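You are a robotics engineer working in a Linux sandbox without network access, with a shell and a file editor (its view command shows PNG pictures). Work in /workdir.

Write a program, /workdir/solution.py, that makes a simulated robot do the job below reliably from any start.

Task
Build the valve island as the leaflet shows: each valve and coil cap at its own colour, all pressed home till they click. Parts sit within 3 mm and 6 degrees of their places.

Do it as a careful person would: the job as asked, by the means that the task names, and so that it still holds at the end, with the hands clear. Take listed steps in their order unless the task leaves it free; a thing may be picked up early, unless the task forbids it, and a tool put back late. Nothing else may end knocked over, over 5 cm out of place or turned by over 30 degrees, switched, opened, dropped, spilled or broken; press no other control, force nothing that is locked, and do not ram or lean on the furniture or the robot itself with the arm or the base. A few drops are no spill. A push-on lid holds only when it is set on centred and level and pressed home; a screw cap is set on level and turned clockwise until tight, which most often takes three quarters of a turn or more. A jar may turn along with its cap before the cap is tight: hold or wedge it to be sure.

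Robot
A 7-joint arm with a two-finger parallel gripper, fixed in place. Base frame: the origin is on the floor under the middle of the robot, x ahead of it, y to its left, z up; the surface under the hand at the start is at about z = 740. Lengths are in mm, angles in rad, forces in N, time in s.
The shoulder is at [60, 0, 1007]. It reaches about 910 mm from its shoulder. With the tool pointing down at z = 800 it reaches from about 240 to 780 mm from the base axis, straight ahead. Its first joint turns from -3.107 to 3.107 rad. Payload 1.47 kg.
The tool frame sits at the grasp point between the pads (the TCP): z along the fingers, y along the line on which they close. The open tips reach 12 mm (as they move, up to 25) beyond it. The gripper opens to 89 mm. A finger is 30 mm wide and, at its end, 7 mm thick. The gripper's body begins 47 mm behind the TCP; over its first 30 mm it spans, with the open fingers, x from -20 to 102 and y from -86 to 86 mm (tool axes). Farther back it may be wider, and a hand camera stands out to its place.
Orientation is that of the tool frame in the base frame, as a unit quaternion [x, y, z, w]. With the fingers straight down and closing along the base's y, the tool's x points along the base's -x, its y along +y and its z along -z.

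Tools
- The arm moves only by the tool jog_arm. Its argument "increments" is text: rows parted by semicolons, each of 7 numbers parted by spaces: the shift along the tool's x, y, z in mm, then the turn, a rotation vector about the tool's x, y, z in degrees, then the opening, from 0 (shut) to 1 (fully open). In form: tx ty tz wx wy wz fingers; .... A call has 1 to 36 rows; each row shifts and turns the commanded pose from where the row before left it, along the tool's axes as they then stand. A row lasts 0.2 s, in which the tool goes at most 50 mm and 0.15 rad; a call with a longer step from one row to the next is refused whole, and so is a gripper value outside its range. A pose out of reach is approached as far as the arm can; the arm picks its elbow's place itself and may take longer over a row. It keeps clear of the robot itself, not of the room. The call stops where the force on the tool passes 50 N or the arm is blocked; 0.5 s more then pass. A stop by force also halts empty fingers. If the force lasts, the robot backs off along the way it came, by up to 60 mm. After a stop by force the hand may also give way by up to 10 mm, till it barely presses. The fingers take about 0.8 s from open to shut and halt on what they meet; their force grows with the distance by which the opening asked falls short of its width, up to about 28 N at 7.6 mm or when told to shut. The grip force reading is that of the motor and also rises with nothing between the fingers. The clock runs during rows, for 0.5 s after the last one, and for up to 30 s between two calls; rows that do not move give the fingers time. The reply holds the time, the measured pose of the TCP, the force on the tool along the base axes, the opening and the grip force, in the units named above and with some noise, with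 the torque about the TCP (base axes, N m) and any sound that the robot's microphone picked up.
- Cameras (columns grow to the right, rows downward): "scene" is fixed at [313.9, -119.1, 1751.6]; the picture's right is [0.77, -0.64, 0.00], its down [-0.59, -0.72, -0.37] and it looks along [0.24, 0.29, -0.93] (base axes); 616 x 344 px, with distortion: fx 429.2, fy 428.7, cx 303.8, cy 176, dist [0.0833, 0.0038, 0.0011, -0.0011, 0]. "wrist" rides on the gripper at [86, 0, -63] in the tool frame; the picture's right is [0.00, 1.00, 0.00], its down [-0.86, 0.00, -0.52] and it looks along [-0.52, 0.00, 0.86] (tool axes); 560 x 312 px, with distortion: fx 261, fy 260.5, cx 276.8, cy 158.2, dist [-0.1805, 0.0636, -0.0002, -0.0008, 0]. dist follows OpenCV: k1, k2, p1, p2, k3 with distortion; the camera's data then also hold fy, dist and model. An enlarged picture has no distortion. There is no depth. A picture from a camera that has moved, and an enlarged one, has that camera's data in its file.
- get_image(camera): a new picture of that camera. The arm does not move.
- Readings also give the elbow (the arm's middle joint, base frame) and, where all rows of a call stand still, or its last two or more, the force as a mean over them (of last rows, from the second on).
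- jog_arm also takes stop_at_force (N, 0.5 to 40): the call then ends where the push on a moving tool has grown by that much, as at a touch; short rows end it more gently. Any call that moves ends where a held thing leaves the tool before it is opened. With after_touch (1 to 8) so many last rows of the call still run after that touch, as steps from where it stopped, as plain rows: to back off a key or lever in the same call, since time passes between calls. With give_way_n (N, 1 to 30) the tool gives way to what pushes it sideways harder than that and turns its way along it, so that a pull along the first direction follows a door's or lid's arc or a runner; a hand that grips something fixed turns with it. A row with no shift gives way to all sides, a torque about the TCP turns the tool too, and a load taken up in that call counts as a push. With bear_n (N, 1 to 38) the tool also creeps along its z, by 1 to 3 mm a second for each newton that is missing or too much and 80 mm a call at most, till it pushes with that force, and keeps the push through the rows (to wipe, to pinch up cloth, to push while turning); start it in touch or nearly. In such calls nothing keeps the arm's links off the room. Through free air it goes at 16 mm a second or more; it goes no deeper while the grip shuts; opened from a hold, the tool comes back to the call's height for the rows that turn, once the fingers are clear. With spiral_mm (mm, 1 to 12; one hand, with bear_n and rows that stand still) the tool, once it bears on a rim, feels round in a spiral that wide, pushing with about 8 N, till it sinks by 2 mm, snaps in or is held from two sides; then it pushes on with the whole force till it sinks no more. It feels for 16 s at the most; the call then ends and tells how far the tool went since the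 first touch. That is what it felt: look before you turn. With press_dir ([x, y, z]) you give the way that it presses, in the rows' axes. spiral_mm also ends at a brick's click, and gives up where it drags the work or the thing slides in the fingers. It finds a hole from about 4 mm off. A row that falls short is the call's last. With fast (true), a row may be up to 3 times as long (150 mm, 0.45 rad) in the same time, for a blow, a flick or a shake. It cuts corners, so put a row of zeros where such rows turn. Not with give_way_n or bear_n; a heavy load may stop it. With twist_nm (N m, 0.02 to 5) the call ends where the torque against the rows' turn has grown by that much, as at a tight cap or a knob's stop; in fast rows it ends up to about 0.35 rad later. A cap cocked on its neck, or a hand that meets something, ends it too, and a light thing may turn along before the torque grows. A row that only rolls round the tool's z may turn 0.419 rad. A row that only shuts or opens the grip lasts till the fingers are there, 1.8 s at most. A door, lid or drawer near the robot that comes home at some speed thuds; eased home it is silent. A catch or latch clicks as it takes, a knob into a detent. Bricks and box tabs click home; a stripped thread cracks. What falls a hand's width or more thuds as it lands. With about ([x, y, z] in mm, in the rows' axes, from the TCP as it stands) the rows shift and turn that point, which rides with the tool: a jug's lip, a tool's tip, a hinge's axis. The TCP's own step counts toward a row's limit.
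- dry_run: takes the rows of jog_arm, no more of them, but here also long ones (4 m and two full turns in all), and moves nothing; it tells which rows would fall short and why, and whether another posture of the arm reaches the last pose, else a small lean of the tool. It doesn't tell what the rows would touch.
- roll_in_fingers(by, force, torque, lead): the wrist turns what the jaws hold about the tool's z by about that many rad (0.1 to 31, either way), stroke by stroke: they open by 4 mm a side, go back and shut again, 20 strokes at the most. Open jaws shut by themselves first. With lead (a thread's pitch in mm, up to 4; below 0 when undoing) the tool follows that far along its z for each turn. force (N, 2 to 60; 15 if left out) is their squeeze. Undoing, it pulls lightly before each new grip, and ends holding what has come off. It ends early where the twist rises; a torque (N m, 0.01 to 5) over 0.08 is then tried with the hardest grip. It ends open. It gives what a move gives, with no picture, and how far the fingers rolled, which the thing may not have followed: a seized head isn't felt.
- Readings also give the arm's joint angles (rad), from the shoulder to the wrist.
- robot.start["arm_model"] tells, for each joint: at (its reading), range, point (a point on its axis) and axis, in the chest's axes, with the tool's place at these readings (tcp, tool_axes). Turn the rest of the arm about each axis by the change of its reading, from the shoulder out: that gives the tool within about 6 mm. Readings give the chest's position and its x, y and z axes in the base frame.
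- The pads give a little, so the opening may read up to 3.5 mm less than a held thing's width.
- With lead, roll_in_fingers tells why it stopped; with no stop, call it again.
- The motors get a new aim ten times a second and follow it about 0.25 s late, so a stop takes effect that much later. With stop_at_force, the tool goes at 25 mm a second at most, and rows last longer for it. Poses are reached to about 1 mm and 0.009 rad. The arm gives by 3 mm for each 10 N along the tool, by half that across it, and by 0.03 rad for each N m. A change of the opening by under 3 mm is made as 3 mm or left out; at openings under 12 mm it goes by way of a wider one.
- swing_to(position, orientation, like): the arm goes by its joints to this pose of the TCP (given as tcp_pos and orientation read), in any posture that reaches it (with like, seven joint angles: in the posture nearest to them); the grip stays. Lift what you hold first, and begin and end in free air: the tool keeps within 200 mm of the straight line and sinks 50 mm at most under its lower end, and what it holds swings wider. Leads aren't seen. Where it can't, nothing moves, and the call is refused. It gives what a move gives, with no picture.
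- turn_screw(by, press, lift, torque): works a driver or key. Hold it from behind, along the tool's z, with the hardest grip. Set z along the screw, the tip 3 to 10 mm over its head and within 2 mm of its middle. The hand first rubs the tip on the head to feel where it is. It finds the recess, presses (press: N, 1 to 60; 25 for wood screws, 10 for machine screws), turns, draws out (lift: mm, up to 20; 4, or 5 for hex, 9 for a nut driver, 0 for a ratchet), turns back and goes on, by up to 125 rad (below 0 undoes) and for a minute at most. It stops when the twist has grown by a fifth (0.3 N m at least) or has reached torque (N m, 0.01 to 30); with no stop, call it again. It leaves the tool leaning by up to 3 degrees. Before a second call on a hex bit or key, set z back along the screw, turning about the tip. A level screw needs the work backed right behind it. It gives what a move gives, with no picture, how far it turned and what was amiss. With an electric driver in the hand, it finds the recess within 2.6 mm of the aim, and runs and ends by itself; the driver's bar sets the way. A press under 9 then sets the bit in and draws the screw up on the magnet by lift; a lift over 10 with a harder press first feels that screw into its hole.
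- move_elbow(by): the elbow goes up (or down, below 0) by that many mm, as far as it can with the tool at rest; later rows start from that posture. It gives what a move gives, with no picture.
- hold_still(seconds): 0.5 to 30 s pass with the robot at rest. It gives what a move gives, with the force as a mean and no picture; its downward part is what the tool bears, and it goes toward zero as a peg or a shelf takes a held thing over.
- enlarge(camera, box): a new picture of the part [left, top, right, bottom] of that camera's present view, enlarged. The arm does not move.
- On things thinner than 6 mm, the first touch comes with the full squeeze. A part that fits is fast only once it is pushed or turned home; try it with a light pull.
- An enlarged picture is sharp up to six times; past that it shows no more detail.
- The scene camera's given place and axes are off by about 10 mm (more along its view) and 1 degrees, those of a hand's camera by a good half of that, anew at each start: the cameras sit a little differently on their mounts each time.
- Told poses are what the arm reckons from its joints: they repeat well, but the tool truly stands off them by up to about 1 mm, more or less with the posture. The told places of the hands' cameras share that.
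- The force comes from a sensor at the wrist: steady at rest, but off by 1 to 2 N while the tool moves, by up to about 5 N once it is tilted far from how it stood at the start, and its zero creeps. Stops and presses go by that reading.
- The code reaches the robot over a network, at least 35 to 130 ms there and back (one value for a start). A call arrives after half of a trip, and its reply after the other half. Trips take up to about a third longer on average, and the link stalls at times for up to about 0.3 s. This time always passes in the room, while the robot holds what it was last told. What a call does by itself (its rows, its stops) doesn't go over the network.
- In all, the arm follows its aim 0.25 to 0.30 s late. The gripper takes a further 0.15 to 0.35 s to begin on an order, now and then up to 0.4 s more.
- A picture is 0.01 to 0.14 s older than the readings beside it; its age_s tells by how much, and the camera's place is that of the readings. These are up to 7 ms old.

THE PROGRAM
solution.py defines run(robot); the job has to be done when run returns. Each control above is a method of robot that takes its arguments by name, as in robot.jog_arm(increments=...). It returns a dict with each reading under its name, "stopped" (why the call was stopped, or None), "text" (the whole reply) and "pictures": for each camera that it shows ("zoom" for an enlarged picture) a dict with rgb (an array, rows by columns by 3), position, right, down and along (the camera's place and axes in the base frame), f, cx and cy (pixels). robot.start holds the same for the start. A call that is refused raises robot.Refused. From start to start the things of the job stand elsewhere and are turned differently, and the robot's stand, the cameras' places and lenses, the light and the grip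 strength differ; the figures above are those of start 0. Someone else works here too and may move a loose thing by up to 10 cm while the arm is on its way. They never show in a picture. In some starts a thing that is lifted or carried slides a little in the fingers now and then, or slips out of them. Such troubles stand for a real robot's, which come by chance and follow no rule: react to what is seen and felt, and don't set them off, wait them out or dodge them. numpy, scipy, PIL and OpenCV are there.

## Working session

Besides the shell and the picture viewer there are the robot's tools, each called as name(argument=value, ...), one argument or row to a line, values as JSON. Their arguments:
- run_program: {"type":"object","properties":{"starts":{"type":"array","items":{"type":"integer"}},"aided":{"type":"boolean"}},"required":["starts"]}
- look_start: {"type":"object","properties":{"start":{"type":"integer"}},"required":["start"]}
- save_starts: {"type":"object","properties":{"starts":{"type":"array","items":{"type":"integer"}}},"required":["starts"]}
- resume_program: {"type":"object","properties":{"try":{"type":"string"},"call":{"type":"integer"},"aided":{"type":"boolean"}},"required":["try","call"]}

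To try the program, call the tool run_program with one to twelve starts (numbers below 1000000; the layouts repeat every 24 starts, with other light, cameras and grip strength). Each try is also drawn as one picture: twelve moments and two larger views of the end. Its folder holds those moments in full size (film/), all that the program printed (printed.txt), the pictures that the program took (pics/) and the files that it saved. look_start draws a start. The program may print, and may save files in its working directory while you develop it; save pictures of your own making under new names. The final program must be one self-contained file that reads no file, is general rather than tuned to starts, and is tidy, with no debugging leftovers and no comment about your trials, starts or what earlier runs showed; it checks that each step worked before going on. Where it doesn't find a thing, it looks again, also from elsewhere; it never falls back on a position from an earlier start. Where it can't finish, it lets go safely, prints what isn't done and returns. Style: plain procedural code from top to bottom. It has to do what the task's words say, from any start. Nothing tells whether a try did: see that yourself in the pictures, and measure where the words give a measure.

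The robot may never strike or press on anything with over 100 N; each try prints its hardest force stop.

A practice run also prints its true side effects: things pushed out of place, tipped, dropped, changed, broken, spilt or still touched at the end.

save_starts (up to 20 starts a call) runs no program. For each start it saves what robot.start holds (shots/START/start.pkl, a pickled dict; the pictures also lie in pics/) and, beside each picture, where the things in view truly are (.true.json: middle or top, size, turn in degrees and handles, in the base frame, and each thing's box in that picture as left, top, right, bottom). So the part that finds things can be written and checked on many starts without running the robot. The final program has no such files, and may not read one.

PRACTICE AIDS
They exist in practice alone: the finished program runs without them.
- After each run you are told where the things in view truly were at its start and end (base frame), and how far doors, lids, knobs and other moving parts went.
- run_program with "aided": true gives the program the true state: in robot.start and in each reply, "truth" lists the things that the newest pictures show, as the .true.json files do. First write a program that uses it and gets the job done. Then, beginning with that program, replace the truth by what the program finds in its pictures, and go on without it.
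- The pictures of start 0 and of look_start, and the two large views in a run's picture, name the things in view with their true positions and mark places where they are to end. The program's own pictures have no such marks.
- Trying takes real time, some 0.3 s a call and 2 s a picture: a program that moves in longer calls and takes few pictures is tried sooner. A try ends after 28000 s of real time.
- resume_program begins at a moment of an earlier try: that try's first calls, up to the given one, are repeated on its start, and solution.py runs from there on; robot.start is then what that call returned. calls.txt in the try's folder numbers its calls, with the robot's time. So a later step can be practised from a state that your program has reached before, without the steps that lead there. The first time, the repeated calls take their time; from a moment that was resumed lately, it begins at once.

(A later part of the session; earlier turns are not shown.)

run_program(
  starts=[0,1,2,3,4,5,6,7,8,9,10,11],
  aided=true,
)

```text
start 0: the program ran to its end; ended at 50 s after 52 calls; force stops 0; side effects: none; picture: runs/022_start0/film.png
truly, at the start (base frame, mm): solenoid coil middle [674.0, -2.0, 753.0], turned 163.0 degrees; solenoid coil middle [574.0, -181.0, 762.0], turned 101.0 degrees; solenoid coil middle [707.0, 57.0, 753.0], turned 10.0 degrees; solenoid coil middle [760.0, -143.0, 753.0], turned 95.0 degrees; green valve middle [432.0, 437.0, 752.0], turned -67.0 degrees; green coil cap middle [525.0, -98.0, 756.0], turned -82.0 degrees; blue valve middle [410.0, 277.0, 752.0], turned 23.0 degrees; blue coil cap middle [532.0, -148.0, 756.0], turned -82.0 degrees; red valve middle [599.0, 409.0, 787.0], turned -90.0 degrees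; red coil cap middle [539.0, -197.0, 756.0], turned -82.0 degrees; yellow valve middle [599.0, 337.0, 787.0], turned -90.0 degrees; yellow coil cap middle [664.0, 91.0, 747.0], turned 32.0 degrees; bronze silencer middle [504.0, 47.0, 747.0], turned 136.0 degrees; bronze silencer middle [533.0, 118.0, 751.0], turned 1.0 degrees; inlet elbow middle [604.0, 281.0, 749.0], turned -46.0 degrees; clear barrel middle [512.0, -393.0, 784.0], turned -90.0 degrees
truly, at the end (base frame, mm): solenoid coil middle [674.0, -2.0, 753.0], turned 163.0 degrees; solenoid coil middle [574.0, -181.0, 762.0], turned 101.0 degrees; solenoid coil middle [707.0, 57.0, 753.0], turned 10.0 degrees; solenoid coil middle [760.0, -143.0, 753.0], turned 95.0 degrees; green valve middle [432.0, 437.0, 752.0], turned -67.0 degrees; green coil cap middle [525.0, -98.0, 756.0], turned -82.0 degrees; blue valve middle [410.0, 277.0, 752.0], turned 23.0 degrees; blue coil cap middle [532.0, -148.0, 756.0], turned -82.0 degrees; red valve middle [599.0, 409.0, 787.0], turned -90.0 degrees; red coil cap middle [539.0, -197.0, 756.0], turned -82.0 degrees; yellow valve middle [599.0, 337.0, 787.0], turned -90.0 degrees; yellow coil cap middle [664.0, 91.0, 747.0], turned 32.0 degrees; bronze silencer middle [504.0, 47.0, 747.0], turned 136.0 degrees; bronze silencer middle [533.0, 118.0, 751.0], turned 1.0 degrees; inlet elbow middle [604.0, 281.0, 749.0], turned -46.0 degrees; valve board middle [587.0, 373.0, 750.0], turned -90.0 degrees
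touch True 772.3 771.2 [0.0, -0.2, 0.5]
24 [578.  131.  771.5] -90.03

start 1: the program ran to its end; ended at 45 s after 51 calls; force stops 0; side effects: none; picture: runs/022_start1/film.png
truly, at the start (base frame, mm): solenoid coil middle [577.0, -407.0, 762.0], turned 4.0 degrees; solenoid coil middle [505.0, -441.0, 762.0], turned -12.0 degrees; solenoid coil middle [582.0, -508.0, 752.0], turned 114.0 degrees; solenoid coil middle [511.0, -524.0, 762.0], turned -123.0 degrees; green valve middle [827.0, 58.0, 763.0], turned 42.0 degrees; green coil cap middle [463.0, -343.0, 756.0], turned -140.0 degrees; blue valve middle [699.0, -81.0, 752.0], turned -94.0 degrees; blue coil cap middle [465.0, -396.0, 756.0], turned -96.0 degrees; red valve middle [884.0, -41.0, 787.0], turned -127.0 degrees; red coil cap middle [428.0, -429.0, 756.0], turned 156.0 degrees; yellow valve middle [828.0, -137.0, 762.0], turned -127.0 degrees; yellow coil cap middle [474.0, -268.0, 749.0], turned -31.0 degrees; bronze silencer middle [502.0, -229.0, 747.0], turned -120.0 degrees; bronze silencer middle [331.0, -402.0, 747.0], turned -125.0 degrees; inlet elbow middle [531.0, -144.0, 749.0], turned 141.0 degrees; coil board middle [482.0, -403.0, 750.0], turned -137.0 degrees
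truly, at the end (base frame, mm): solenoid coil middle [577.0, -407.0, 762.0], turned 4.0 degrees; solenoid coil middle [505.0, -441.0, 762.0], turned -12.0 degrees; solenoid coil middle [582.0, -508.0, 752.0], turned 114.0 degrees; solenoid coil middle [511.0, -524.0, 762.0], turned -123.0 degrees; green valve middle [827.0, 58.0, 763.0], turned 42.0 degrees; green coil cap middle [463.0, -343.0, 756.0], turned -140.0 degrees; blue valve middle [699.0, -81.0, 752.0], turned -94.0 degrees; blue coil cap middle [465.0, -396.0, 756.0], turned -96.0 degrees; red coil cap middle [428.0, -429.0, 756.0], turned 156.0 degrees; yellow valve middle [828.0, -137.0, 762.0], turned -127.0 degrees; yellow coil cap middle [474.0, -268.0, 749.0], turned -31.0 degrees; bronze silencer middle [502.0, -229.0, 747.0], turned -120.0 degrees; bronze silencer middle [331.0, -402.0, 747.0], turned -125.0 degrees; inlet elbow middle [531.0, -144.0, 749.0], turned 141.0 degrees; coil board middle [482.0, -403.0, 750.0], turned -137.0 degrees; valve island leaflet middle [850.0, -431.0, 873.0], turned -136.0 degrees
touch True 772.2 770.4 [-0.3, 0.0, 0.6]
24 [ 642.2 -245.5  770.8] -134.98

start 2: the program ran to its end; ended at 49 s after 51 calls; force stops 0; side effects: none; picture: runs/022_start2/film.png
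truly, at the start (base frame, mm): solenoid coil middle [599.0, 24.0, 762.0], turned -85.0 degrees; solenoid coil middle [632.0, -52.0, 762.0], turned -178.0 degrees; solenoid coil middle [677.0, 253.0, 753.0], turned 120.0 degrees; solenoid coil middle [749.0, -28.0, 752.0], turned -36.0 degrees; green valve middle [346.0, 440.0, 760.0], turned -157.0 degrees; green coil cap middle [532.0, 168.0, 751.0], turned 103.0 degrees; blue valve middle [400.0, 334.0, 761.0], turned -110.0 degrees; blue coil cap middle [549.0, 36.0, 756.0], turned -118.0 degrees; red valve middle [521.0, 532.0, 762.0], turned 48.0 degrees; red coil cap middle [564.0, -105.0, 756.0], turned -137.0 degrees; yellow valve middle [549.0, 454.0, 761.0], turned 150.0 degrees; yellow coil cap middle [421.0, 85.0, 747.0], turned 176.0 degrees; bronze silencer middle [687.0, -17.0, 756.0], turned -127.0 degrees; bronze silencer middle [613.0, 95.0, 747.0], turned 95.0 degrees; inlet elbow middle [595.0, 550.0, 751.0], turned 101.0 degrees; clear barrel middle [512.0, -293.0, 784.0], turned -90.0 degrees
truly, at the end (base frame, mm): solenoid coil middle [599.0, 24.0, 762.0], turned -85.0 degrees; solenoid coil middle [632.0, -52.0, 762.0], turned -178.0 degrees; solenoid coil middle [677.0, 253.0, 753.0], turned 120.0 degrees; solenoid coil middle [749.0, -28.0, 752.0], turned -36.0 degrees; green valve middle [346.0, 440.0, 760.0], turned -157.0 degrees; green coil cap middle [532.0, 168.0, 751.0], turned 103.0 degrees; blue valve middle [400.0, 334.0, 761.0], turned -110.0 degrees; blue coil cap middle [549.0, 36.0, 756.0], turned -118.0 degrees; red valve middle [521.0, 532.0, 762.0], turned 48.0 degrees; red coil cap middle [564.0, -105.0, 756.0], turned -137.0 degrees; yellow valve middle [549.0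, 454.0, 761.0], turned 150.0 degrees; bronze silencer middle [687.0, -17.0, 756.0], turned -127.0 degrees; bronze silencer middle [613.0, 95.0, 747.0], turned 95.0 degrees; inlet elbow middle [595.0, 550.0, 751.0], turned 101.0 degrees; valve board middle [476.0, 457.0, 750.0], turned -67.0 degrees; coil board middle [600.0, -34.0, 750.0], turned -92.0 degrees
touch True 772.5 771.7 [0.0, -0.1, 0.5]
24 [576.9 230.7 772.1] -90.1

start 3: the program ran to its end; ended at 49 s after 52 calls; force stops 0; side effects: none; picture: runs/022_start3/film.png
truly, at the start (base frame, mm): solenoid coil middle [617.0, -19.0, 762.0], turned -90.0 degrees; solenoid coil middle [630.0, -62.0, 762.0], turned -112.0 degrees; solenoid coil middle [679.0, -19.0, 762.0], turned -90.0 degrees; solenoid coil middle [647.0, -150.0, 757.0], turned 72.0 degrees; green valve middle [457.0, 465.0, 764.0], turned 107.0 degrees; green coil cap middle [456.0, 101.0, 747.0], turned 31.0 degrees; blue valve middle [494.0, 297.0, 752.0], turned 27.0 degrees; blue coil cap middle [532.0, -90.0, 756.0], turned -72.0 degrees; red valve middle [581.0, 505.0, 763.0], turned 106.0 degrees; red coil cap middle [516.0, -163.0, 747.0], turned 4.0 degrees; yellow valve middle [584.0, 407.0, 787.0], turned -73.0 degrees; yellow coil cap middle [348.0, 20.0, 747.0], turned -128.0 degrees; bronze silencer middle [716.0, 62.0, 747.0], turned -151.0 degrees; bronze silencer middle [506.0, 133.0, 747.0], turned 178.0 degrees; inlet elbow middle [522.0, 492.0, 758.0], turned 3.0 degrees; clear barrel middle [512.0, -343.0, 784.0], turned -90.0 degrees
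truly, at the end (base frame, mm): solenoid coil middle [617.0, -19.0, 762.0], turned -90.0 degrees; solenoid coil middle [630.0, -62.0, 762.0], turned -112.0 degrees; solenoid coil middle [679.0, -19.0, 762.0], turned -90.0 degrees; solenoid coil middle [647.0, -150.0, 757.0], turned 72.0 degrees; green valve middle [457.0, 465.0, 764.0], turned 107.0 degrees; green coil cap middle [456.0, 101.0, 747.0], turned 31.0 degrees; blue valve middle [494.0, 297.0, 752.0], turned 27.0 degrees; blue coil cap middle [532.0, -90.0, 756.0], turned -72.0 degrees; red valve middle [581.0, 505.0, 763.0], turned 106.0 degrees; red coil cap middle [516.0, -163.0, 747.0], turned 4.0 degrees; yellow valve middle [584.0, 407.0, 787.0], turned -73.0 degrees; yellow coil cap middle [348.0, 20.0, 747.0], turned -128.0 degrees; bronze silencer middle [506.0, 133.0, 747.0], turned 178.0 degrees; inlet elbow middle [522.0, 492.0, 758.0], turned 3.0 degrees; coil board middle [587.0, -55.0, 750.0], turned -90.0 degrees; valve island leaflet middle [862.0, 176.0, 873.0], turned -86.0 degrees
touch True 772.3 771.0 [-0.5, -0.3, 0.1]
24 [576.6 180.8 771.4] -90.01

start 4: the program ran to its end; ended at 54 s after 53 calls; force stops 0; side effects: none; picture: runs/022_start4/film.png
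truly, at the start (base frame, mm): solenoid coil middle [131.0, -617.0, 762.0], turned 180.0 degrees; solenoid coil middle [-14.0, -637.0, 753.0], turned -96.0 degrees; solenoid coil middle [210.0, -683.0, 753.0], turned 123.0 degrees; solenoid coil middle [36.0, -768.0, 753.0], turned 49.0 degrees; green valve middle [583.0, -362.0, 756.0], turned 84.0 degrees; green coil cap middle [145.0, -555.0, 756.0], turned 180.0 degrees; blue valve middle [484.0, -426.0, 758.0], turned 174.0 degrees; blue coil cap middle [95.0, -555.0, 756.0], turned 180.0 degrees; red valve middle [644.0, -500.0, 763.0], turned -6.0 degrees; red coil cap middle [-9.0, -417.0, 747.0], turned -3.0 degrees; yellow valve middle [526.0, -568.0, 761.0], turned 132.0 degrees; yellow coil cap middle [108.0, -454.0, 749.0], turned 0.0 degrees; bronze silencer middle [372.0, -497.0, 747.0], turned 92.0 degrees; bronze silencer middle [58.0, -594.0, 756.0], turned 104.0 degrees; inlet elbow middle [339.0, -468.0, 758.0], turned -122.0 degrees
truly, at the end (base frame, mm): solenoid coil middle [131.0, -617.0, 762.0], turned 180.0 degrees; solenoid coil middle [-14.0, -637.0, 753.0], turned -96.0 degrees; solenoid coil middle [210.0, -683.0, 753.0], turned 123.0 degrees; solenoid coil middle [36.0, -768.0, 753.0], turned 49.0 degrees; green coil cap middle [145.0, -555.0, 756.0], turned 180.0 degrees; blue valve middle [484.0, -426.0, 758.0], turned 174.0 degrees; blue coil cap middle [95.0, -555.0, 756.0], turned 180.0 degrees; red coil cap middle [-9.0, -417.0, 747.0], turned -3.0 degrees; yellow valve middle [526.0, -568.0, 761.0], turned 132.0 degrees; yellow coil cap middle [108.0, -454.0, 749.0], turned 0.0 degrees; bronze silencer middle [372.0, -497.0, 747.0], turned 92.0 degrees; bronze silencer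 middle [58.0, -594.0, 756.0], turned 104.0 degrees; inlet elbow middle [339.0, -468.0, 758.0], turned -122.0 degrees; coil board middle [95.0, -587.0, 750.0], turned 180.0 degrees; valve island leaflet middle [386.0, -860.0, 873.0], turned 175.0 degrees; valve board middle [571.0, -505.0, 750.0], turned 174.0 degrees
touch True 772.3 771.5 [0.0, 0.1, 0.6]
24 [ 330.9 -576.9  771.9] -179.98

start 5: the program ran to its end; ended at 47 s after 52 calls; force stops 0; side effects: none; picture: runs/022_start5/film.png
truly, at the start (base frame, mm): solenoid coil middle [595.0, -26.0, 762.0], turned -123.0 degrees; solenoid coil middle [603.0, -120.0, 762.0], turned -2.0 degrees; solenoid coil middle [717.0, 123.0, 753.0], turned -147.0 degrees; solenoid coil middle [649.0, -130.0, 762.0], turned -166.0 degrees; green valve middle [502.0, 516.0, 757.0], turned 91.0 degrees; green coil cap middle [555.0, -5.0, 756.0], turned -90.0 degrees; blue valve middle [423.0, 404.0, 752.0], turned 1.0 degrees; blue coil cap middle [555.0, -55.0, 756.0], turned -90.0 degrees; red valve middle [585.0, 513.0, 756.0], turned 34.0 degrees; red coil cap middle [445.0, -154.0, 747.0], turned 155.0 degrees; yellow valve middle [607.0, 387.0, 787.0], turned -88.0 degrees; yellow coil cap middle [386.0, -57.0, 747.0], turned 21.0 degrees; bronze silencer middle [484.0, 100.0, 747.0], turned 52.0 degrees; bronze silencer middle [437.0, 115.0, 747.0], turned 147.0 degrees; inlet elbow middle [706.0, 319.0, 758.0], turned 80.0 degrees; coil board middle [587.0, -55.0, 750.0], turned -90.0 degrees
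truly, at the end (base frame, mm): solenoid coil middle [595.0, -26.0, 762.0], turned -123.0 degrees; solenoid coil middle [603.0, -120.0, 762.0], turned -2.0 degrees; solenoid coil middle [717.0, 123.0, 753.0], turned -147.0 degrees; solenoid coil middle [649.0, -130.0, 762.0], turned -166.0 degrees; green valve middle [502.0, 516.0, 757.0], turned 91.0 degrees; green coil cap middle [555.0, -5.0, 756.0], turned -90.0 degrees; blue valve middle [423.0, 404.0, 752.0], turned 1.0 degrees; blue coil cap middle [555.0, -55.0, 756.0], turned -90.0 degrees; red valve middle [585.0, 513.0, 756.0], turned 34.0 degrees; red coil cap middle [445.0, -154.0, 747.0], turned 155.0 degrees; yellow valve middle [607.0, 387.0, 787.0], turned -88.0 degrees; yellow coil cap middle [386.0, -57.0, 747.0], turned 21.0 degrees; bronze silencer middle [484.0, 100.0, 747.0], turned 52.0 degrees; bronze silencer middle [437.0, 115.0, 747.0], turned 147.0 degrees; coil board middle [587.0, -55.0, 750.0], turned -90.0 degrees; valve board middle [594.0, 422.0, 750.0], turned -88.0 degrees
touch True 772.7 771.9 [0.3, -0.4, 1.0]
24 [576.8 181.3 772.2] -89.93

start 6: the program ran to its end; ended at 46 s after 55 calls; force stops 0; side effects: none; picture: runs/022_start6/film.png
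truly, at the start (base frame, mm): solenoid coil middle [423.0, -521.0, 762.0], turned -135.0 degrees; solenoid coil middle [340.0, -589.0, 762.0], turned -132.0 degrees; solenoid coil middle [563.0, -485.0, 753.0], turned -39.0 degrees; solenoid coil middle [416.0, -615.0, 762.0], turned -135.0 degrees; green valve middle [682.0, 17.0, 752.0], turned 147.0 degrees; green coil cap middle [424.0, -431.0, 750.0], turned -16.0 degrees; blue valve middle [600.0, -149.0, 761.0], turned -136.0 degrees; blue coil cap middle [371.0, -506.0, 756.0], turned 165.0 degrees; red valve middle [801.0, -135.0, 752.0], turned 100.0 degrees; red coil cap middle [318.0, -537.0, 756.0], turned -135.0 degrees; yellow valve middle [639.0, -211.0, 785.0], turned 22.0 degrees; yellow coil cap middle [350.0, -182.0, 747.0], turned 109.0 degrees; bronze silencer middle [471.0, -325.0, 747.0], turned -74.0 degrees; bronze silencer middle [358.0, -674.0, 747.0], turned 115.0 degrees; inlet elbow middle [493.0, -251.0, 749.0], turned 0.0 degrees; valve board middle [681.0, -149.0, 750.0], turned -140.0 degrees
truly, at the end (base frame, mm): solenoid coil middle [423.0, -521.0, 762.0], turned -135.0 degrees; solenoid coil middle [340.0, -589.0, 762.0], turned -132.0 degrees; solenoid coil middle [563.0, -485.0, 753.0], turned -39.0 degrees; solenoid coil middle [416.0, -615.0, 762.0], turned -135.0 degrees; green valve middle [682.0, 17.0, 752.0], turned 147.0 degrees; green coil cap middle [424.0, -431.0, 750.0], turned -16.0 degrees; blue valve middle [600.0, -149.0, 761.0], turned -136.0 degrees; blue coil cap middle [371.0, -506.0, 756.0], turned 165.0 degrees; red valve middle [801.0, -135.0, 752.0], turned 100.0 degrees; red coil cap middle [318.0, -537.0, 756.0], turned -135.0 degrees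; yellow valve middle [639.0, -211.0, 785.0], turned 22.0 degrees; yellow coil cap middle [350.0, -182.0, 747.0], turned 109.0 degrees; bronze silencer middle [471.0, -325.0, 747.0], turned -74.0 degrees; bronze silencer middle [358.0, -674.0, 747.0], turned 115.0 degrees; inlet elbow middle [493.0, -251.0, 749.0], turned 0.0 degrees; coil board middle [376.0, -525.0, 750.0], turned -135.0 degrees
touch True 772.4 772.3 [-0.3, 0.1, 0.5]
24 [ 535.1 -350.6  772.4] -134.94

start 7: the program ran to its end; ended at 47 s after 52 calls; force stops 0; side effects: none; picture: runs/022_start7/film.png
truly, at the start (base frame, mm): solenoid coil middle [716.0, 126.0, 753.0], turned 64.0 degrees; solenoid coil middle [619.0, -68.0, 762.0], turned 10.0 degrees; solenoid coil middle [699.0, 24.0, 757.0], turned -106.0 degrees; solenoid coil middle [771.0, -135.0, 753.0], turned 111.0 degrees; green valve middle [418.0, 442.0, 752.0], turned 170.0 degrees; green coil cap middle [550.0, -41.0, 756.0], turned -80.0 degrees; blue valve middle [450.0, 343.0, 753.0], turned -118.0 degrees; blue coil cap middle [576.0, -90.0, 756.0], turned -124.0 degrees; red valve middle [593.0, 518.0, 756.0], turned 90.0 degrees; red coil cap middle [567.0, -139.0, 756.0], turned -80.0 degrees; yellow valve middle [637.0, 359.0, 761.0], turned -109.0 degrees; yellow coil cap middle [522.0, 207.0, 749.0], turned -59.0 degrees; bronze silencer middle [418.0, 264.0, 747.0], turned -7.0 degrees; bronze silencer middle [406.0, 130.0, 747.0], turned -174.0 degrees; inlet elbow middle [659.0, 518.0, 758.0], turned -175.0 degrees; valve board middle [587.0, 423.0, 750.0], turned -90.0 degrees
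truly, at the end (base frame, mm): solenoid coil middle [716.0, 126.0, 753.0], turned 64.0 degrees; solenoid coil middle [619.0, -68.0, 762.0], turned 10.0 degrees; solenoid coil middle [699.0, 24.0, 757.0], turned -106.0 degrees; solenoid coil middle [771.0, -135.0, 753.0], turned 111.0 degrees; green valve middle [418.0, 442.0, 752.0], turned 170.0 degrees; green coil cap middle [550.0, -41.0, 756.0], turned -80.0 degrees; blue valve middle [450.0, 343.0, 753.0], turned -118.0 degrees; blue coil cap middle [576.0, -90.0, 756.0], turned -124.0 degrees; red coil cap middle [567.0, -139.0, 756.0], turned -80.0 degrees; yellow valve middle [637.0, 359.0, 761.0], turned -109.0 degrees; yellow coil cap middle [522.0, 207.0, 749.0], turned -59.0 degrees; bronze silencer middle [418.0, 264.0, 747.0], turned -7.0 degrees; bronze silencer middle [406.0, 130.0, 747.0], turned -174.0 degrees; valve board middle [587.0, 423.0, 750.0], turned -90.0 degrees; coil board middle [590.0, -85.0, 750.0], turned -80.0 degrees; valve island leaflet middle [872.0, 267.0, 873.0], turned -89.0 degrees
touch True 771.8 771.3 [-0.2, -0.2, 0.4]
24 [576.2 180.6 771.7] -90.02

start 8: the program ran to its end; ended at 54 s after 58 calls; force stops 0; side effects: none; picture: runs/022_start8/film.png
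truly, at the start (base frame, mm): solenoid coil middle [608.0, 65.0, 762.0], turned 90.0 degrees; solenoid coil middle [617.0, 9.0, 762.0], turned -90.0 degrees; solenoid coil middle [652.0, 149.0, 752.0], turned -128.0 degrees; solenoid coil middle [811.0, 57.0, 753.0], turned 27.0 degrees; green valve middle [469.0, 583.0, 762.0], turned 165.0 degrees; green coil cap middle [555.0, 95.0, 756.0], turned -90.0 degrees; blue valve middle [408.0, 524.0, 755.0], turned 165.0 degrees; blue coil cap middle [555.0, 45.0, 756.0], turned -90.0 degrees; red valve middle [585.0, 549.0, 764.0], turned 154.0 degrees; red coil cap middle [629.0, -58.0, 747.0], turned -152.0 degrees; yellow valve middle [571.0, 465.0, 766.0], turned -104.0 degrees; yellow coil cap middle [470.0, 231.0, 747.0], turned 146.0 degrees; bronze silencer middle [421.0, 219.0, 747.0], turned 147.0 degrees; bronze silencer middle [726.0, -65.0, 747.0], turned -106.0 degrees; inlet elbow middle [479.0, 314.0, 758.0], turned -118.0 degrees
truly, at the end (base frame, mm): solenoid coil middle [608.0, 65.0, 762.0], turned 90.0 degrees; solenoid coil middle [617.0, 9.0, 762.0], turned -90.0 degrees; solenoid coil middle [652.0, 149.0, 752.0], turned -128.0 degrees; solenoid coil middle [811.0, 57.0, 753.0], turned 27.0 degrees; green valve middle [469.0, 583.0, 762.0], turned 165.0 degrees; green coil cap middle [555.0, 95.0, 756.0], turned -90.0 degrees; blue valve middle [408.0, 524.0, 755.0], turned 165.0 degrees; blue coil cap middle [555.0, 45.0, 756.0], turned -90.0 degrees; red valve middle [585.0, 549.0, 764.0], turned 154.0 degrees; red coil cap middle [629.0, -58.0, 747.0], turned -152.0 degrees; yellow valve middle [571.0, 465.0, 766.0], turned -104.0 degrees; yellow coil cap middle [470.0, 231.0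, 747.0], turned 146.0 degrees; bronze silencer middle [421.0, 219.0, 747.0], turned 147.0 degrees; bronze silencer middle [726.0, -65.0, 747.0], turned -106.0 degrees; inlet elbow middle [479.0, 314.0, 758.0], turned -118.0 degrees; valve island leaflet middle [845.0, 333.0, 873.0], turned -89.0 degrees
touch True 771.9 771.9 [0.4, 0.0, 0.3]
24 [576.1 280.8 771.9] -90.07

start 9: the program ran to its end; ended at 48 s after 52 calls; force stops 0; side effects: none; picture: runs/022_start9/film.png
truly, at the start (base frame, mm): solenoid coil middle [617.0, -19.0, 762.0], turned -90.0 degrees; solenoid coil middle [594.0, -94.0, 762.0], turned -99.0 degrees; solenoid coil middle [715.0, 121.0, 753.0], turned 21.0 degrees; solenoid coil middle [708.0, -90.0, 762.0], turned -159.0 degrees; green valve middle [543.0, 521.0, 757.0], turned 89.0 degrees; green coil cap middle [555.0, -5.0, 756.0], turned -90.0 degrees; blue valve middle [418.0, 425.0, 752.0], turned -1.0 degrees; blue coil cap middle [547.0, -81.0, 756.0], turned 179.0 degrees; red valve middle [632.0, 522.0, 754.0], turned 89.0 degrees; red coil cap middle [547.0, -167.0, 747.0], turned 172.0 degrees; yellow valve middle [616.0, 383.0, 787.0], turned -91.0 degrees; yellow coil cap middle [410.0, 158.0, 747.0], turned -160.0 degrees; bronze silencer middle [515.0, 122.0, 747.0], turned -52.0 degrees; bronze silencer middle [448.0, -34.0, 747.0], turned 38.0 degrees; inlet elbow middle [462.0, 330.0, 749.0], turned 94.0 degrees
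truly, at the end (base frame, mm): solenoid coil middle [617.0, -19.0, 762.0], turned -90.0 degrees; solenoid coil middle [594.0, -94.0, 762.0], turned -99.0 degrees; solenoid coil middle [715.0, 121.0, 753.0], turned 21.0 degrees; solenoid coil middle [708.0, -90.0, 762.0], turned -159.0 degrees; green valve middle [543.0, 521.0, 757.0], turned 89.0 degrees; green coil cap middle [555.0, -5.0, 756.0], turned -90.0 degrees; blue valve middle [418.0, 425.0, 752.0], turned -1.0 degrees; blue coil cap middle [547.0, -81.0, 756.0], turned 179.0 degrees; red valve middle [632.0, 522.0, 754.0], turned 89.0 degrees; red coil cap middle [547.0, -167.0, 747.0], turned 172.0 degrees; yellow valve middle [616.0, 383.0, 787.0], turned -91.0 degrees; yellow coil cap middle [410.0, 158.0, 747.0], turned -160.0 degrees; bronze silencer middle [515.0, 122.0, 747.0], turned -52.0 degrees; bronze silencer middle [448.0, -34.0, 747.0], turned 38.0 degrees; inlet elbow middle [462.0, 330.0, 749.0], turned 94.0 degrees; coil board middle [587.0, -55.0, 750.0], turned -90.0 degrees
touch True 772.1 771.6 [-0.1, -0.1, 0.6]
24 [577.1 181.4 772. ] -89.96

start 10: the program ran to its end; ended at 51 s after 54 calls; force stops 0; side effects: none; picture: runs/022_start10/film.png
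truly, at the start (base frame, mm): solenoid coil middle [139.0, -639.0, 762.0], turned -120.0 degrees; solenoid coil middle [59.0, -617.0, 762.0], turned 180.0 degrees; solenoid coil middle [259.0, -676.0, 753.0], turned -161.0 degrees; solenoid coil middle [73.0, -665.0, 762.0], turned -37.0 degrees; green valve middle [556.0, -452.0, 760.0], turned 88.0 degrees; green coil cap middle [132.0, -533.0, 756.0], turned 153.0 degrees; blue valve middle [424.0, -489.0, 752.0], turned -84.0 degrees; blue coil cap middle [66.0, -411.0, 747.0], turned -10.0 degrees; red valve middle [549.0, -590.0, 771.0], turned -9.0 degrees; red coil cap middle [-17.0, -627.0, 747.0], turned 121.0 degrees; yellow valve middle [378.0, -646.0, 754.0], turned -90.0 degrees; yellow coil cap middle [145.0, -497.0, 756.0], turned 180.0 degrees; bronze silencer middle [191.0, -699.0, 747.0], turned -75.0 degrees; bronze silencer middle [100.0, -781.0, 747.0], turned -7.0 degrees; inlet elbow middle [502.0, -431.0, 749.0], turned -98.0 degrees; clear barrel middle [-193.0, -512.0, 784.0], turned -180.0 degrees
truly, at the end (base frame, mm): solenoid coil middle [139.0, -639.0, 762.0], turned -120.0 degrees; solenoid coil middle [59.0, -617.0, 762.0], turned 180.0 degrees; solenoid coil middle [259.0, -676.0, 753.0], turned -161.0 degrees; solenoid coil middle [73.0, -665.0, 762.0], turned -37.0 degrees; green valve middle [556.0, -452.0, 760.0], turned 88.0 degrees; green coil cap middle [132.0, -533.0, 756.0], turned 153.0 degrees; blue valve middle [424.0, -489.0, 752.0], turned -84.0 degrees; blue coil cap middle [66.0, -411.0, 747.0], turned -10.0 degrees; red valve middle [549.0, -590.0, 771.0], turned -9.0 degrees; red coil cap middle [-17.0, -627.0, 747.0], turned 121.0 degrees; yellow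 valve middle [378.0, -646.0, 754.0], turned -90.0 degrees; yellow coil cap middle [145.0, -497.0, 756.0], turned 180.0 degrees; bronze silencer middle [191.0, -699.0, 747.0], turned -75.0 degrees; bronze silencer middle [100.0, -781.0, 747.0], turned -7.0 degrees; inlet elbow middle [502.0, -431.0, 749.0], turned -98.0 degrees; valve island leaflet middle [376.0, -845.0, 873.0], turned 180.0 degrees
touch True 772.7 772.1 [0.1, 0.1, 0.4]
24 [ 330.2 -577.3  772.5] 179.99

start 11: the program ran to its end; ended at 48 s after 53 calls; force stops 0; side effects: none; picture: runs/022_start11/film.png
truly, at the start (base frame, mm): solenoid coil middle [498.0, -492.0, 759.0], turned -10.0 degrees; solenoid coil middle [390.0, -554.0, 762.0], turned -141.0 degrees; solenoid coil middle [475.0, -590.0, 762.0], turned -155.0 degrees; solenoid coil middle [557.0, -648.0, 753.0], turned 93.0 degrees; green valve middle [615.0, -4.0, 758.0], turned 154.0 degrees; green coil cap middle [620.0, -410.0, 747.0], turned 67.0 degrees; blue valve middle [585.0, -96.0, 767.0], turned 165.0 degrees; blue coil cap middle [378.0, -503.0, 756.0], turned 80.0 degrees; red valve middle [810.0, -34.0, 752.0], turned -51.0 degrees; red coil cap middle [341.0, -514.0, 756.0], turned -141.0 degrees; yellow valve middle [741.0, -166.0, 761.0], turned 152.0 degrees; yellow coil cap middle [373.0, -380.0, 756.0], turned 52.0 degrees; bronze silencer middle [257.0, -375.0, 747.0], turned -168.0 degrees; bronze silencer middle [530.0, -225.0, 747.0], turned 154.0 degrees; inlet elbow middle [708.0, 2.0, 749.0], turned 71.0 degrees; valve board middle [719.0, -105.0, 750.0], turned -115.0 degrees
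truly, at the end (base frame, mm): solenoid coil middle [498.0, -492.0, 759.0], turned -10.0 degrees; solenoid coil middle [390.0, -554.0, 762.0], turned -141.0 degrees; solenoid coil middle [475.0, -590.0, 762.0], turned -155.0 degrees; solenoid coil middle [557.0, -648.0, 753.0], turned 93.0 degrees; green valve middle [615.0, -4.0, 758.0], turned 154.0 degrees; green coil cap middle [620.0, -410.0, 747.0], turned 67.0 degrees; blue valve middle [585.0, -96.0, 767.0], turned 165.0 degrees; blue coil cap middle [378.0, -503.0, 756.0], turned 80.0 degrees; red valve middle [810.0, -34.0, 752.0], turned -51.0 degrees; red coil cap middle [341.0, -514.0, 756.0], turned -141.0 degrees; yellow valve middle [741.0, -166.0, 761.0], turned 152.0 degrees; yellow coil cap middle [373.0, -380.0, 756.0], turned 52.0 degrees; bronze silencer middle [257.0, -375.0, 747.0], turned -168.0 degrees; bronze silencer middle [530.0, -225.0, 747.0], turned 154.0 degrees; inlet elbow middle [708.0, 2.0, 749.0], turned 71.0 degrees; valve island leaflet middle [781.0, -491.0, 873.0], turned -133.0 degrees
touch True 772.8 770.6 [0.1, -0.1, 0.5]
24 [ 571.9 -315.9  771.8] -135.02
```

```bash
cd /workdir && ls && wc -l src/* && cat src/10_base.py src/15_solids.py src/20_kit.py src/30_arm.py
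```

```text
L.py
ba.py
fit0.py
lib0.py
meas.py
mont.py
old
pics
runs
shots
solution.py
src
start0
sub.py
t.py
t1.py
tr.py
v
   83 src/10_base.py
   77 src/15_solids.py
   10 src/20_kit.py
   51 src/30_arm.py
   74 src/35_room.py
  104 src/40_move.py
  194 src/45_camera.py
  593 total
from contextlib import suppress
from functools import cache
from types import SimpleNamespace as Bag

import cv2
import numpy as np
from scipy import ndimage
from scipy.optimize import least_squares
from scipy.spatial import ConvexHull
from scipy.spatial.transform import Rotation

X, Y, Z = np.eye(3)


class Stuck(Exception):
    """A step that did not work out; the caller tries it another way or gives up."""


# ---------------------------------------------------------------- poses (4 x 4 matrices, mm)

def unit(v):
    v = np.asarray(v, float)
    return v / np.maximum(np.linalg.norm(v, axis=-1, keepdims=True), 1e-9)


def pose(rotation=np.eye(3), place=(0, 0, 0)):
    """One pose, or a stack of them, from rotation matrices and places."""
    rotation, place = np.asarray(rotation, float), np.asarray(place, float)
    out = np.zeros(np.broadcast_shapes(rotation.shape[:-2], place.shape[:-1]) + (4, 4))
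    out[..., :3, :3], out[..., :3, 3], out[..., 3, 3] = rotation, place, 1
    return out


def turn(axis, degrees):
    return Rotation.from_rotvec(np.radians(degrees)[..., None] * unit(axis)).as_matrix()


def inverse(p):
    back = np.swapaxes(p[..., :3, :3], -1, -2)
    return pose(back, -(back @ p[..., :3, 3:])[..., 0])


def carry(p, points):
    """Points given in the frame of p (or of each p of a stack), in the outer frame."""
    points = np.asarray(points, float)
    if points.ndim == 1:
        return p[..., :3, :3] @ points + p[..., :3, 3]
    return points @ np.swapaxes(p[..., :3, :3], -1, -2) + p[..., None, :3, 3]


def shifted(p, shift):
    return pose(p[..., :3, :3], p[..., :3, 3] + shift)


def nudged(p, step):
    """p shifted by step[:3] and turned by the rotation vector step[3:], both in its own axes."""
    return p @ pose(Rotation.from_rotvec(step[3:]).as_matrix(), step[:3])


def step_between(a, b):
    """The step with which nudged() takes a to b."""
    d = inverse(a) @ b
    return np.r_[d[:3, 3], Rotation.from_matrix(d[:3, :3]).as_rotvec()]


def frame_along(z, x):
    """The rotation with this z axis whose x axis lies nearest to x."""
    z = unit(z)
    y = unit(np.cross(z, x))
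    return np.stack([np.cross(y, z), y, np.broadcast_to(z, y.shape)], axis=-1)


def heading(degrees):
    angle = np.radians(degrees)
    return np.stack([np.cos(angle), np.sin(angle), 0 * angle], axis=-1)


def bearing_of(vector):
    return np.degrees(np.arctan2(vector[..., 1], vector[..., 0]))


def grid(*axes):
    return np.stack(np.meshgrid(*axes, indexing="ij"), axis=-1).reshape(-1, len(axes)).astype(float)


# ---------------------------------------------------------------- shapes, as unions of convex solids

def solid(corners, material):
    hull = ConvexHull(corners)
    return Bag(corners=hull.points[hull.vertices], hull=hull, material=material,
               planes=np.unique(hull.equations.round(5), axis=0))


def block(material, xs, ys, zs):
    return solid(grid(xs, ys, zs), material)


def lathe(material, profile, place=(0, 0, 0), axis=Z, sides=20):
    """A round (or, with six sides, hexagonal) solid from (height, diameter) pairs along an axis."""
    rim = heading(np.arange(sides) * 360 / sides + 90) / 2 * (1.008 if sides > 6 else 1)
    corners = np.concatenate([rim * diameter + Z * height for height, diameter in profile])
    return solid(carry(pose(frame_along(axis, X), place), corners), material)


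def depth_inside(body, points):
    return -(points @ body.planes[:, :3].T + body.planes[:, 3]).max(-1)


def shape(solids, spacing):
    """Solids with points spread over their edges and their faces, about spacing apart."""
    edges, faces = [], []
    for index, body in enumerate(solids):
        hull, normals = body.hull, body.hull.equations[:, :3]
        for f, (triangle, neighbours) in enumerate(zip(hull.simplices, hull.neighbors)):
            for k, g in enumerate(neighbours):
                if g > f and normals[f] @ normals[g] < 0.9999:
                    a, b = hull.points[np.delete(triangle, k)]
                    length = np.linalg.norm(b - a)
                    count = int(np.ceil(length / spacing))
                    edges += [[*(a + (b - a) * (i + 0.5) / count), *unit(b - a), *normals[f], *normals[g],
                               length / count, index] for i in range(count)]
        a, b, c = hull.points[hull.simplices].transpose(1, 0, 2)
        areas = np.cumsum(np.linalg.norm(np.cross(b - a, c - a), axis=1) / 2)
        count = int(np.ceil(areas[-1] / (2 * spacing) ** 2)) + 8
        order = np.arange(count) + 0.5
        f = np.searchsorted(areas, order / count * areas[-1])
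        s, t = np.sqrt(order * 0.7548777 % 1)[:, None], (order * 0.5698403 % 1)[:, None]
        points = a[f] + s * (b[f] - a[f] + t * (c[f] - b[f]))
        faces += list(np.c_[points, normals[f], np.full(count, areas[-1] / count), np.full(count, index)])

    def exposed(rows, outward):
        probes = rows[:, :3] + 0.02 * outward
        return rows[np.max([depth_inside(body, probes) for body in solids], axis=0) < 0]

    edges, faces = np.array(edges), np.array(faces)
    edges, faces = exposed(edges, edges[:, 6:9] + edges[:, 9:12]), exposed(faces, faces[:, 3:6])
    corners = np.concatenate([body.corners for body in solids])
    return Bag(solids=solids, corners=corners, middle=(corners.min(0) + corners.max(0)) / 2,
               radius=np.linalg.norm(corners - (corners.min(0) + corners.max(0)) / 2, axis=1).max(),
               edges=Bag(at=edges[:, :3], along=edges[:, 3:6], sides=edges[:, 6:12].reshape(-1, 2, 3),
                         length=edges[:, 12], solid=edges[:, 13].astype(int)),
               faces=Bag(at=faces[:, :3], normal=faces[:, 3:6], area=faces[:, 6], solid=faces[:, 7].astype(int)))


def ray_span(body, origins, directions):
    """Where rays enter and leave a solid, in multiples of their directions (enter > leave: they miss)."""
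    height = origins @ body.planes[:, :3].T + body.planes[:, 3]
    rate = directions @ body.planes[:, :3].T + 1e-9
    t = -height / rate
    return np.where(rate < 0, t, -np.inf).max(-1), np.where(rate > 0, t, np.inf).min(-1)


def hidden(solids, points, eye):
    """Which of the points are hidden from the eye by one of the solids."""
    toward = unit(eye - points)
    out = np.zeros(len(points), bool)
    for body in solids:
        enter, leave = ray_span(body, points, toward)
        out |= leave > np.maximum(enter, 0) + 0.04
    return out


# ---------------------------------------------------------------- the kit, as drawn in the leaflet
# The manifold's frame: origin on its top face, x to the right, y to the back, z up.

NOMINAL_TABLE = 740.0
MANIFOLD_HEIGHT = 32.0
STATIONS = {"green": -66.0, "blue": -22.0, "red": 22.0, "yellow": 66.0}
HOLES = np.array([(x, y, 0) for x in STATIONS.values() for y in (-16, 16)]
                 + [(-112, 0, 0), (108, -17, 0), (108, 17, 0)], float)


# ---------------------------------------------------------------- the arm's kinematics

def read_arm(start):
    model = start["arm_model"]
    chest = pose(np.array(start["chest axes"]).T, start["chest position"])
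    axes = unit(np.array(model["axis"]) @ chest[:3, :3].T)
    tool = pose(Rotation.from_matrix(np.array(model["tool_axes"]).T).as_matrix(), model["tcp"])
    return Bag(at=np.array(model["at"]), limits=np.array(model["range"]), axes=axes,
               points=carry(chest, model["point"]), tool=chest @ tool,
               cross=np.array([np.cross(np.eye(3), axis) for axis in axes]))


def arm_frames(arm, joints):
    """A point on each joint, its axis and the tool's pose, for a stack of postures."""
    rotation, place = np.tile(np.eye(3), (len(joints), 1, 1)), np.zeros((len(joints), 3))
    points, axes = [], []
    for j, cross in enumerate(arm.cross):
        points.append(rotation @ arm.points[j] + place)
        axes.append(rotation @ arm.axes[j])
        angle = (joints[:, j] - arm.at[j])[:, None, None]
        rotation = rotation @ (np.eye(3) + np.sin(angle) * cross + (1 - np.cos(angle)) * (cross @ cross))
        place = points[-1] - rotation @ arm.points[j]
    return np.stack(points, 1), np.stack(axes, 1), pose(rotation, place) @ arm.tool


def solve_joints(arm, goals, joints, swivel=None, rounds=30):
    """Postures for a stack of tool poses, begun from the given ones, and which of them are good.

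    A good posture reaches its pose, is neither stretched out nor leaning back, and has room in every joint.
    With swivel, the third joint is drawn toward that angle, which sets the elbow's place.
    """
    joints = np.array(np.broadcast_to(joints, (len(goals), 7)))
    for step in range(rounds):
        points, axes, tool = arm_frames(arm, joints)
        twist = Rotation.from_matrix(goals[:, :3, :3] @ np.swapaxes(tool[:, :3, :3], 1, 2)).as_rotvec()
        error = np.c_[(goals[:, :3, 3] - tool[:, :3, 3]) / 300, twist]
        rates = np.concatenate([np.cross(axes, tool[:, None, :3, 3] - points) / 300, axes], axis=2)
        pull = np.zeros_like(joints)
        if swivel is not None and step < rounds - 4:
            pull[:, 2] = 0.6 * (swivel - joints[:, 2])
        square = np.swapaxes(rates, 1, 2) @ rates
        wanted = error - (pull[:, None] @ rates)[:, 0]
        change = pull + (rates @ np.linalg.solve(square + 0.002 * np.eye(6), wanted[..., None]))[..., 0]
        joints += change / np.maximum(1, np.abs(change).max(1, keepdims=True) / 0.5)
        joints[:, 1::2] = np.clip(joints[:, 1::2], *arm.limits[1::2].T)
    joints[:, ::2] = (joints[:, ::2] + np.pi) % (2 * np.pi) - np.pi
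    room = np.minimum(joints - arm.limits[:, 0], arm.limits[:, 1] - joints).min(1)
    good = (np.abs(error).max(1) < 0.002) & (room > 0.15) & (np.linalg.eigvalsh(square)[:, 0] > 0.008)
    return joints, good & (joints[:, 1] > -0.7)
```

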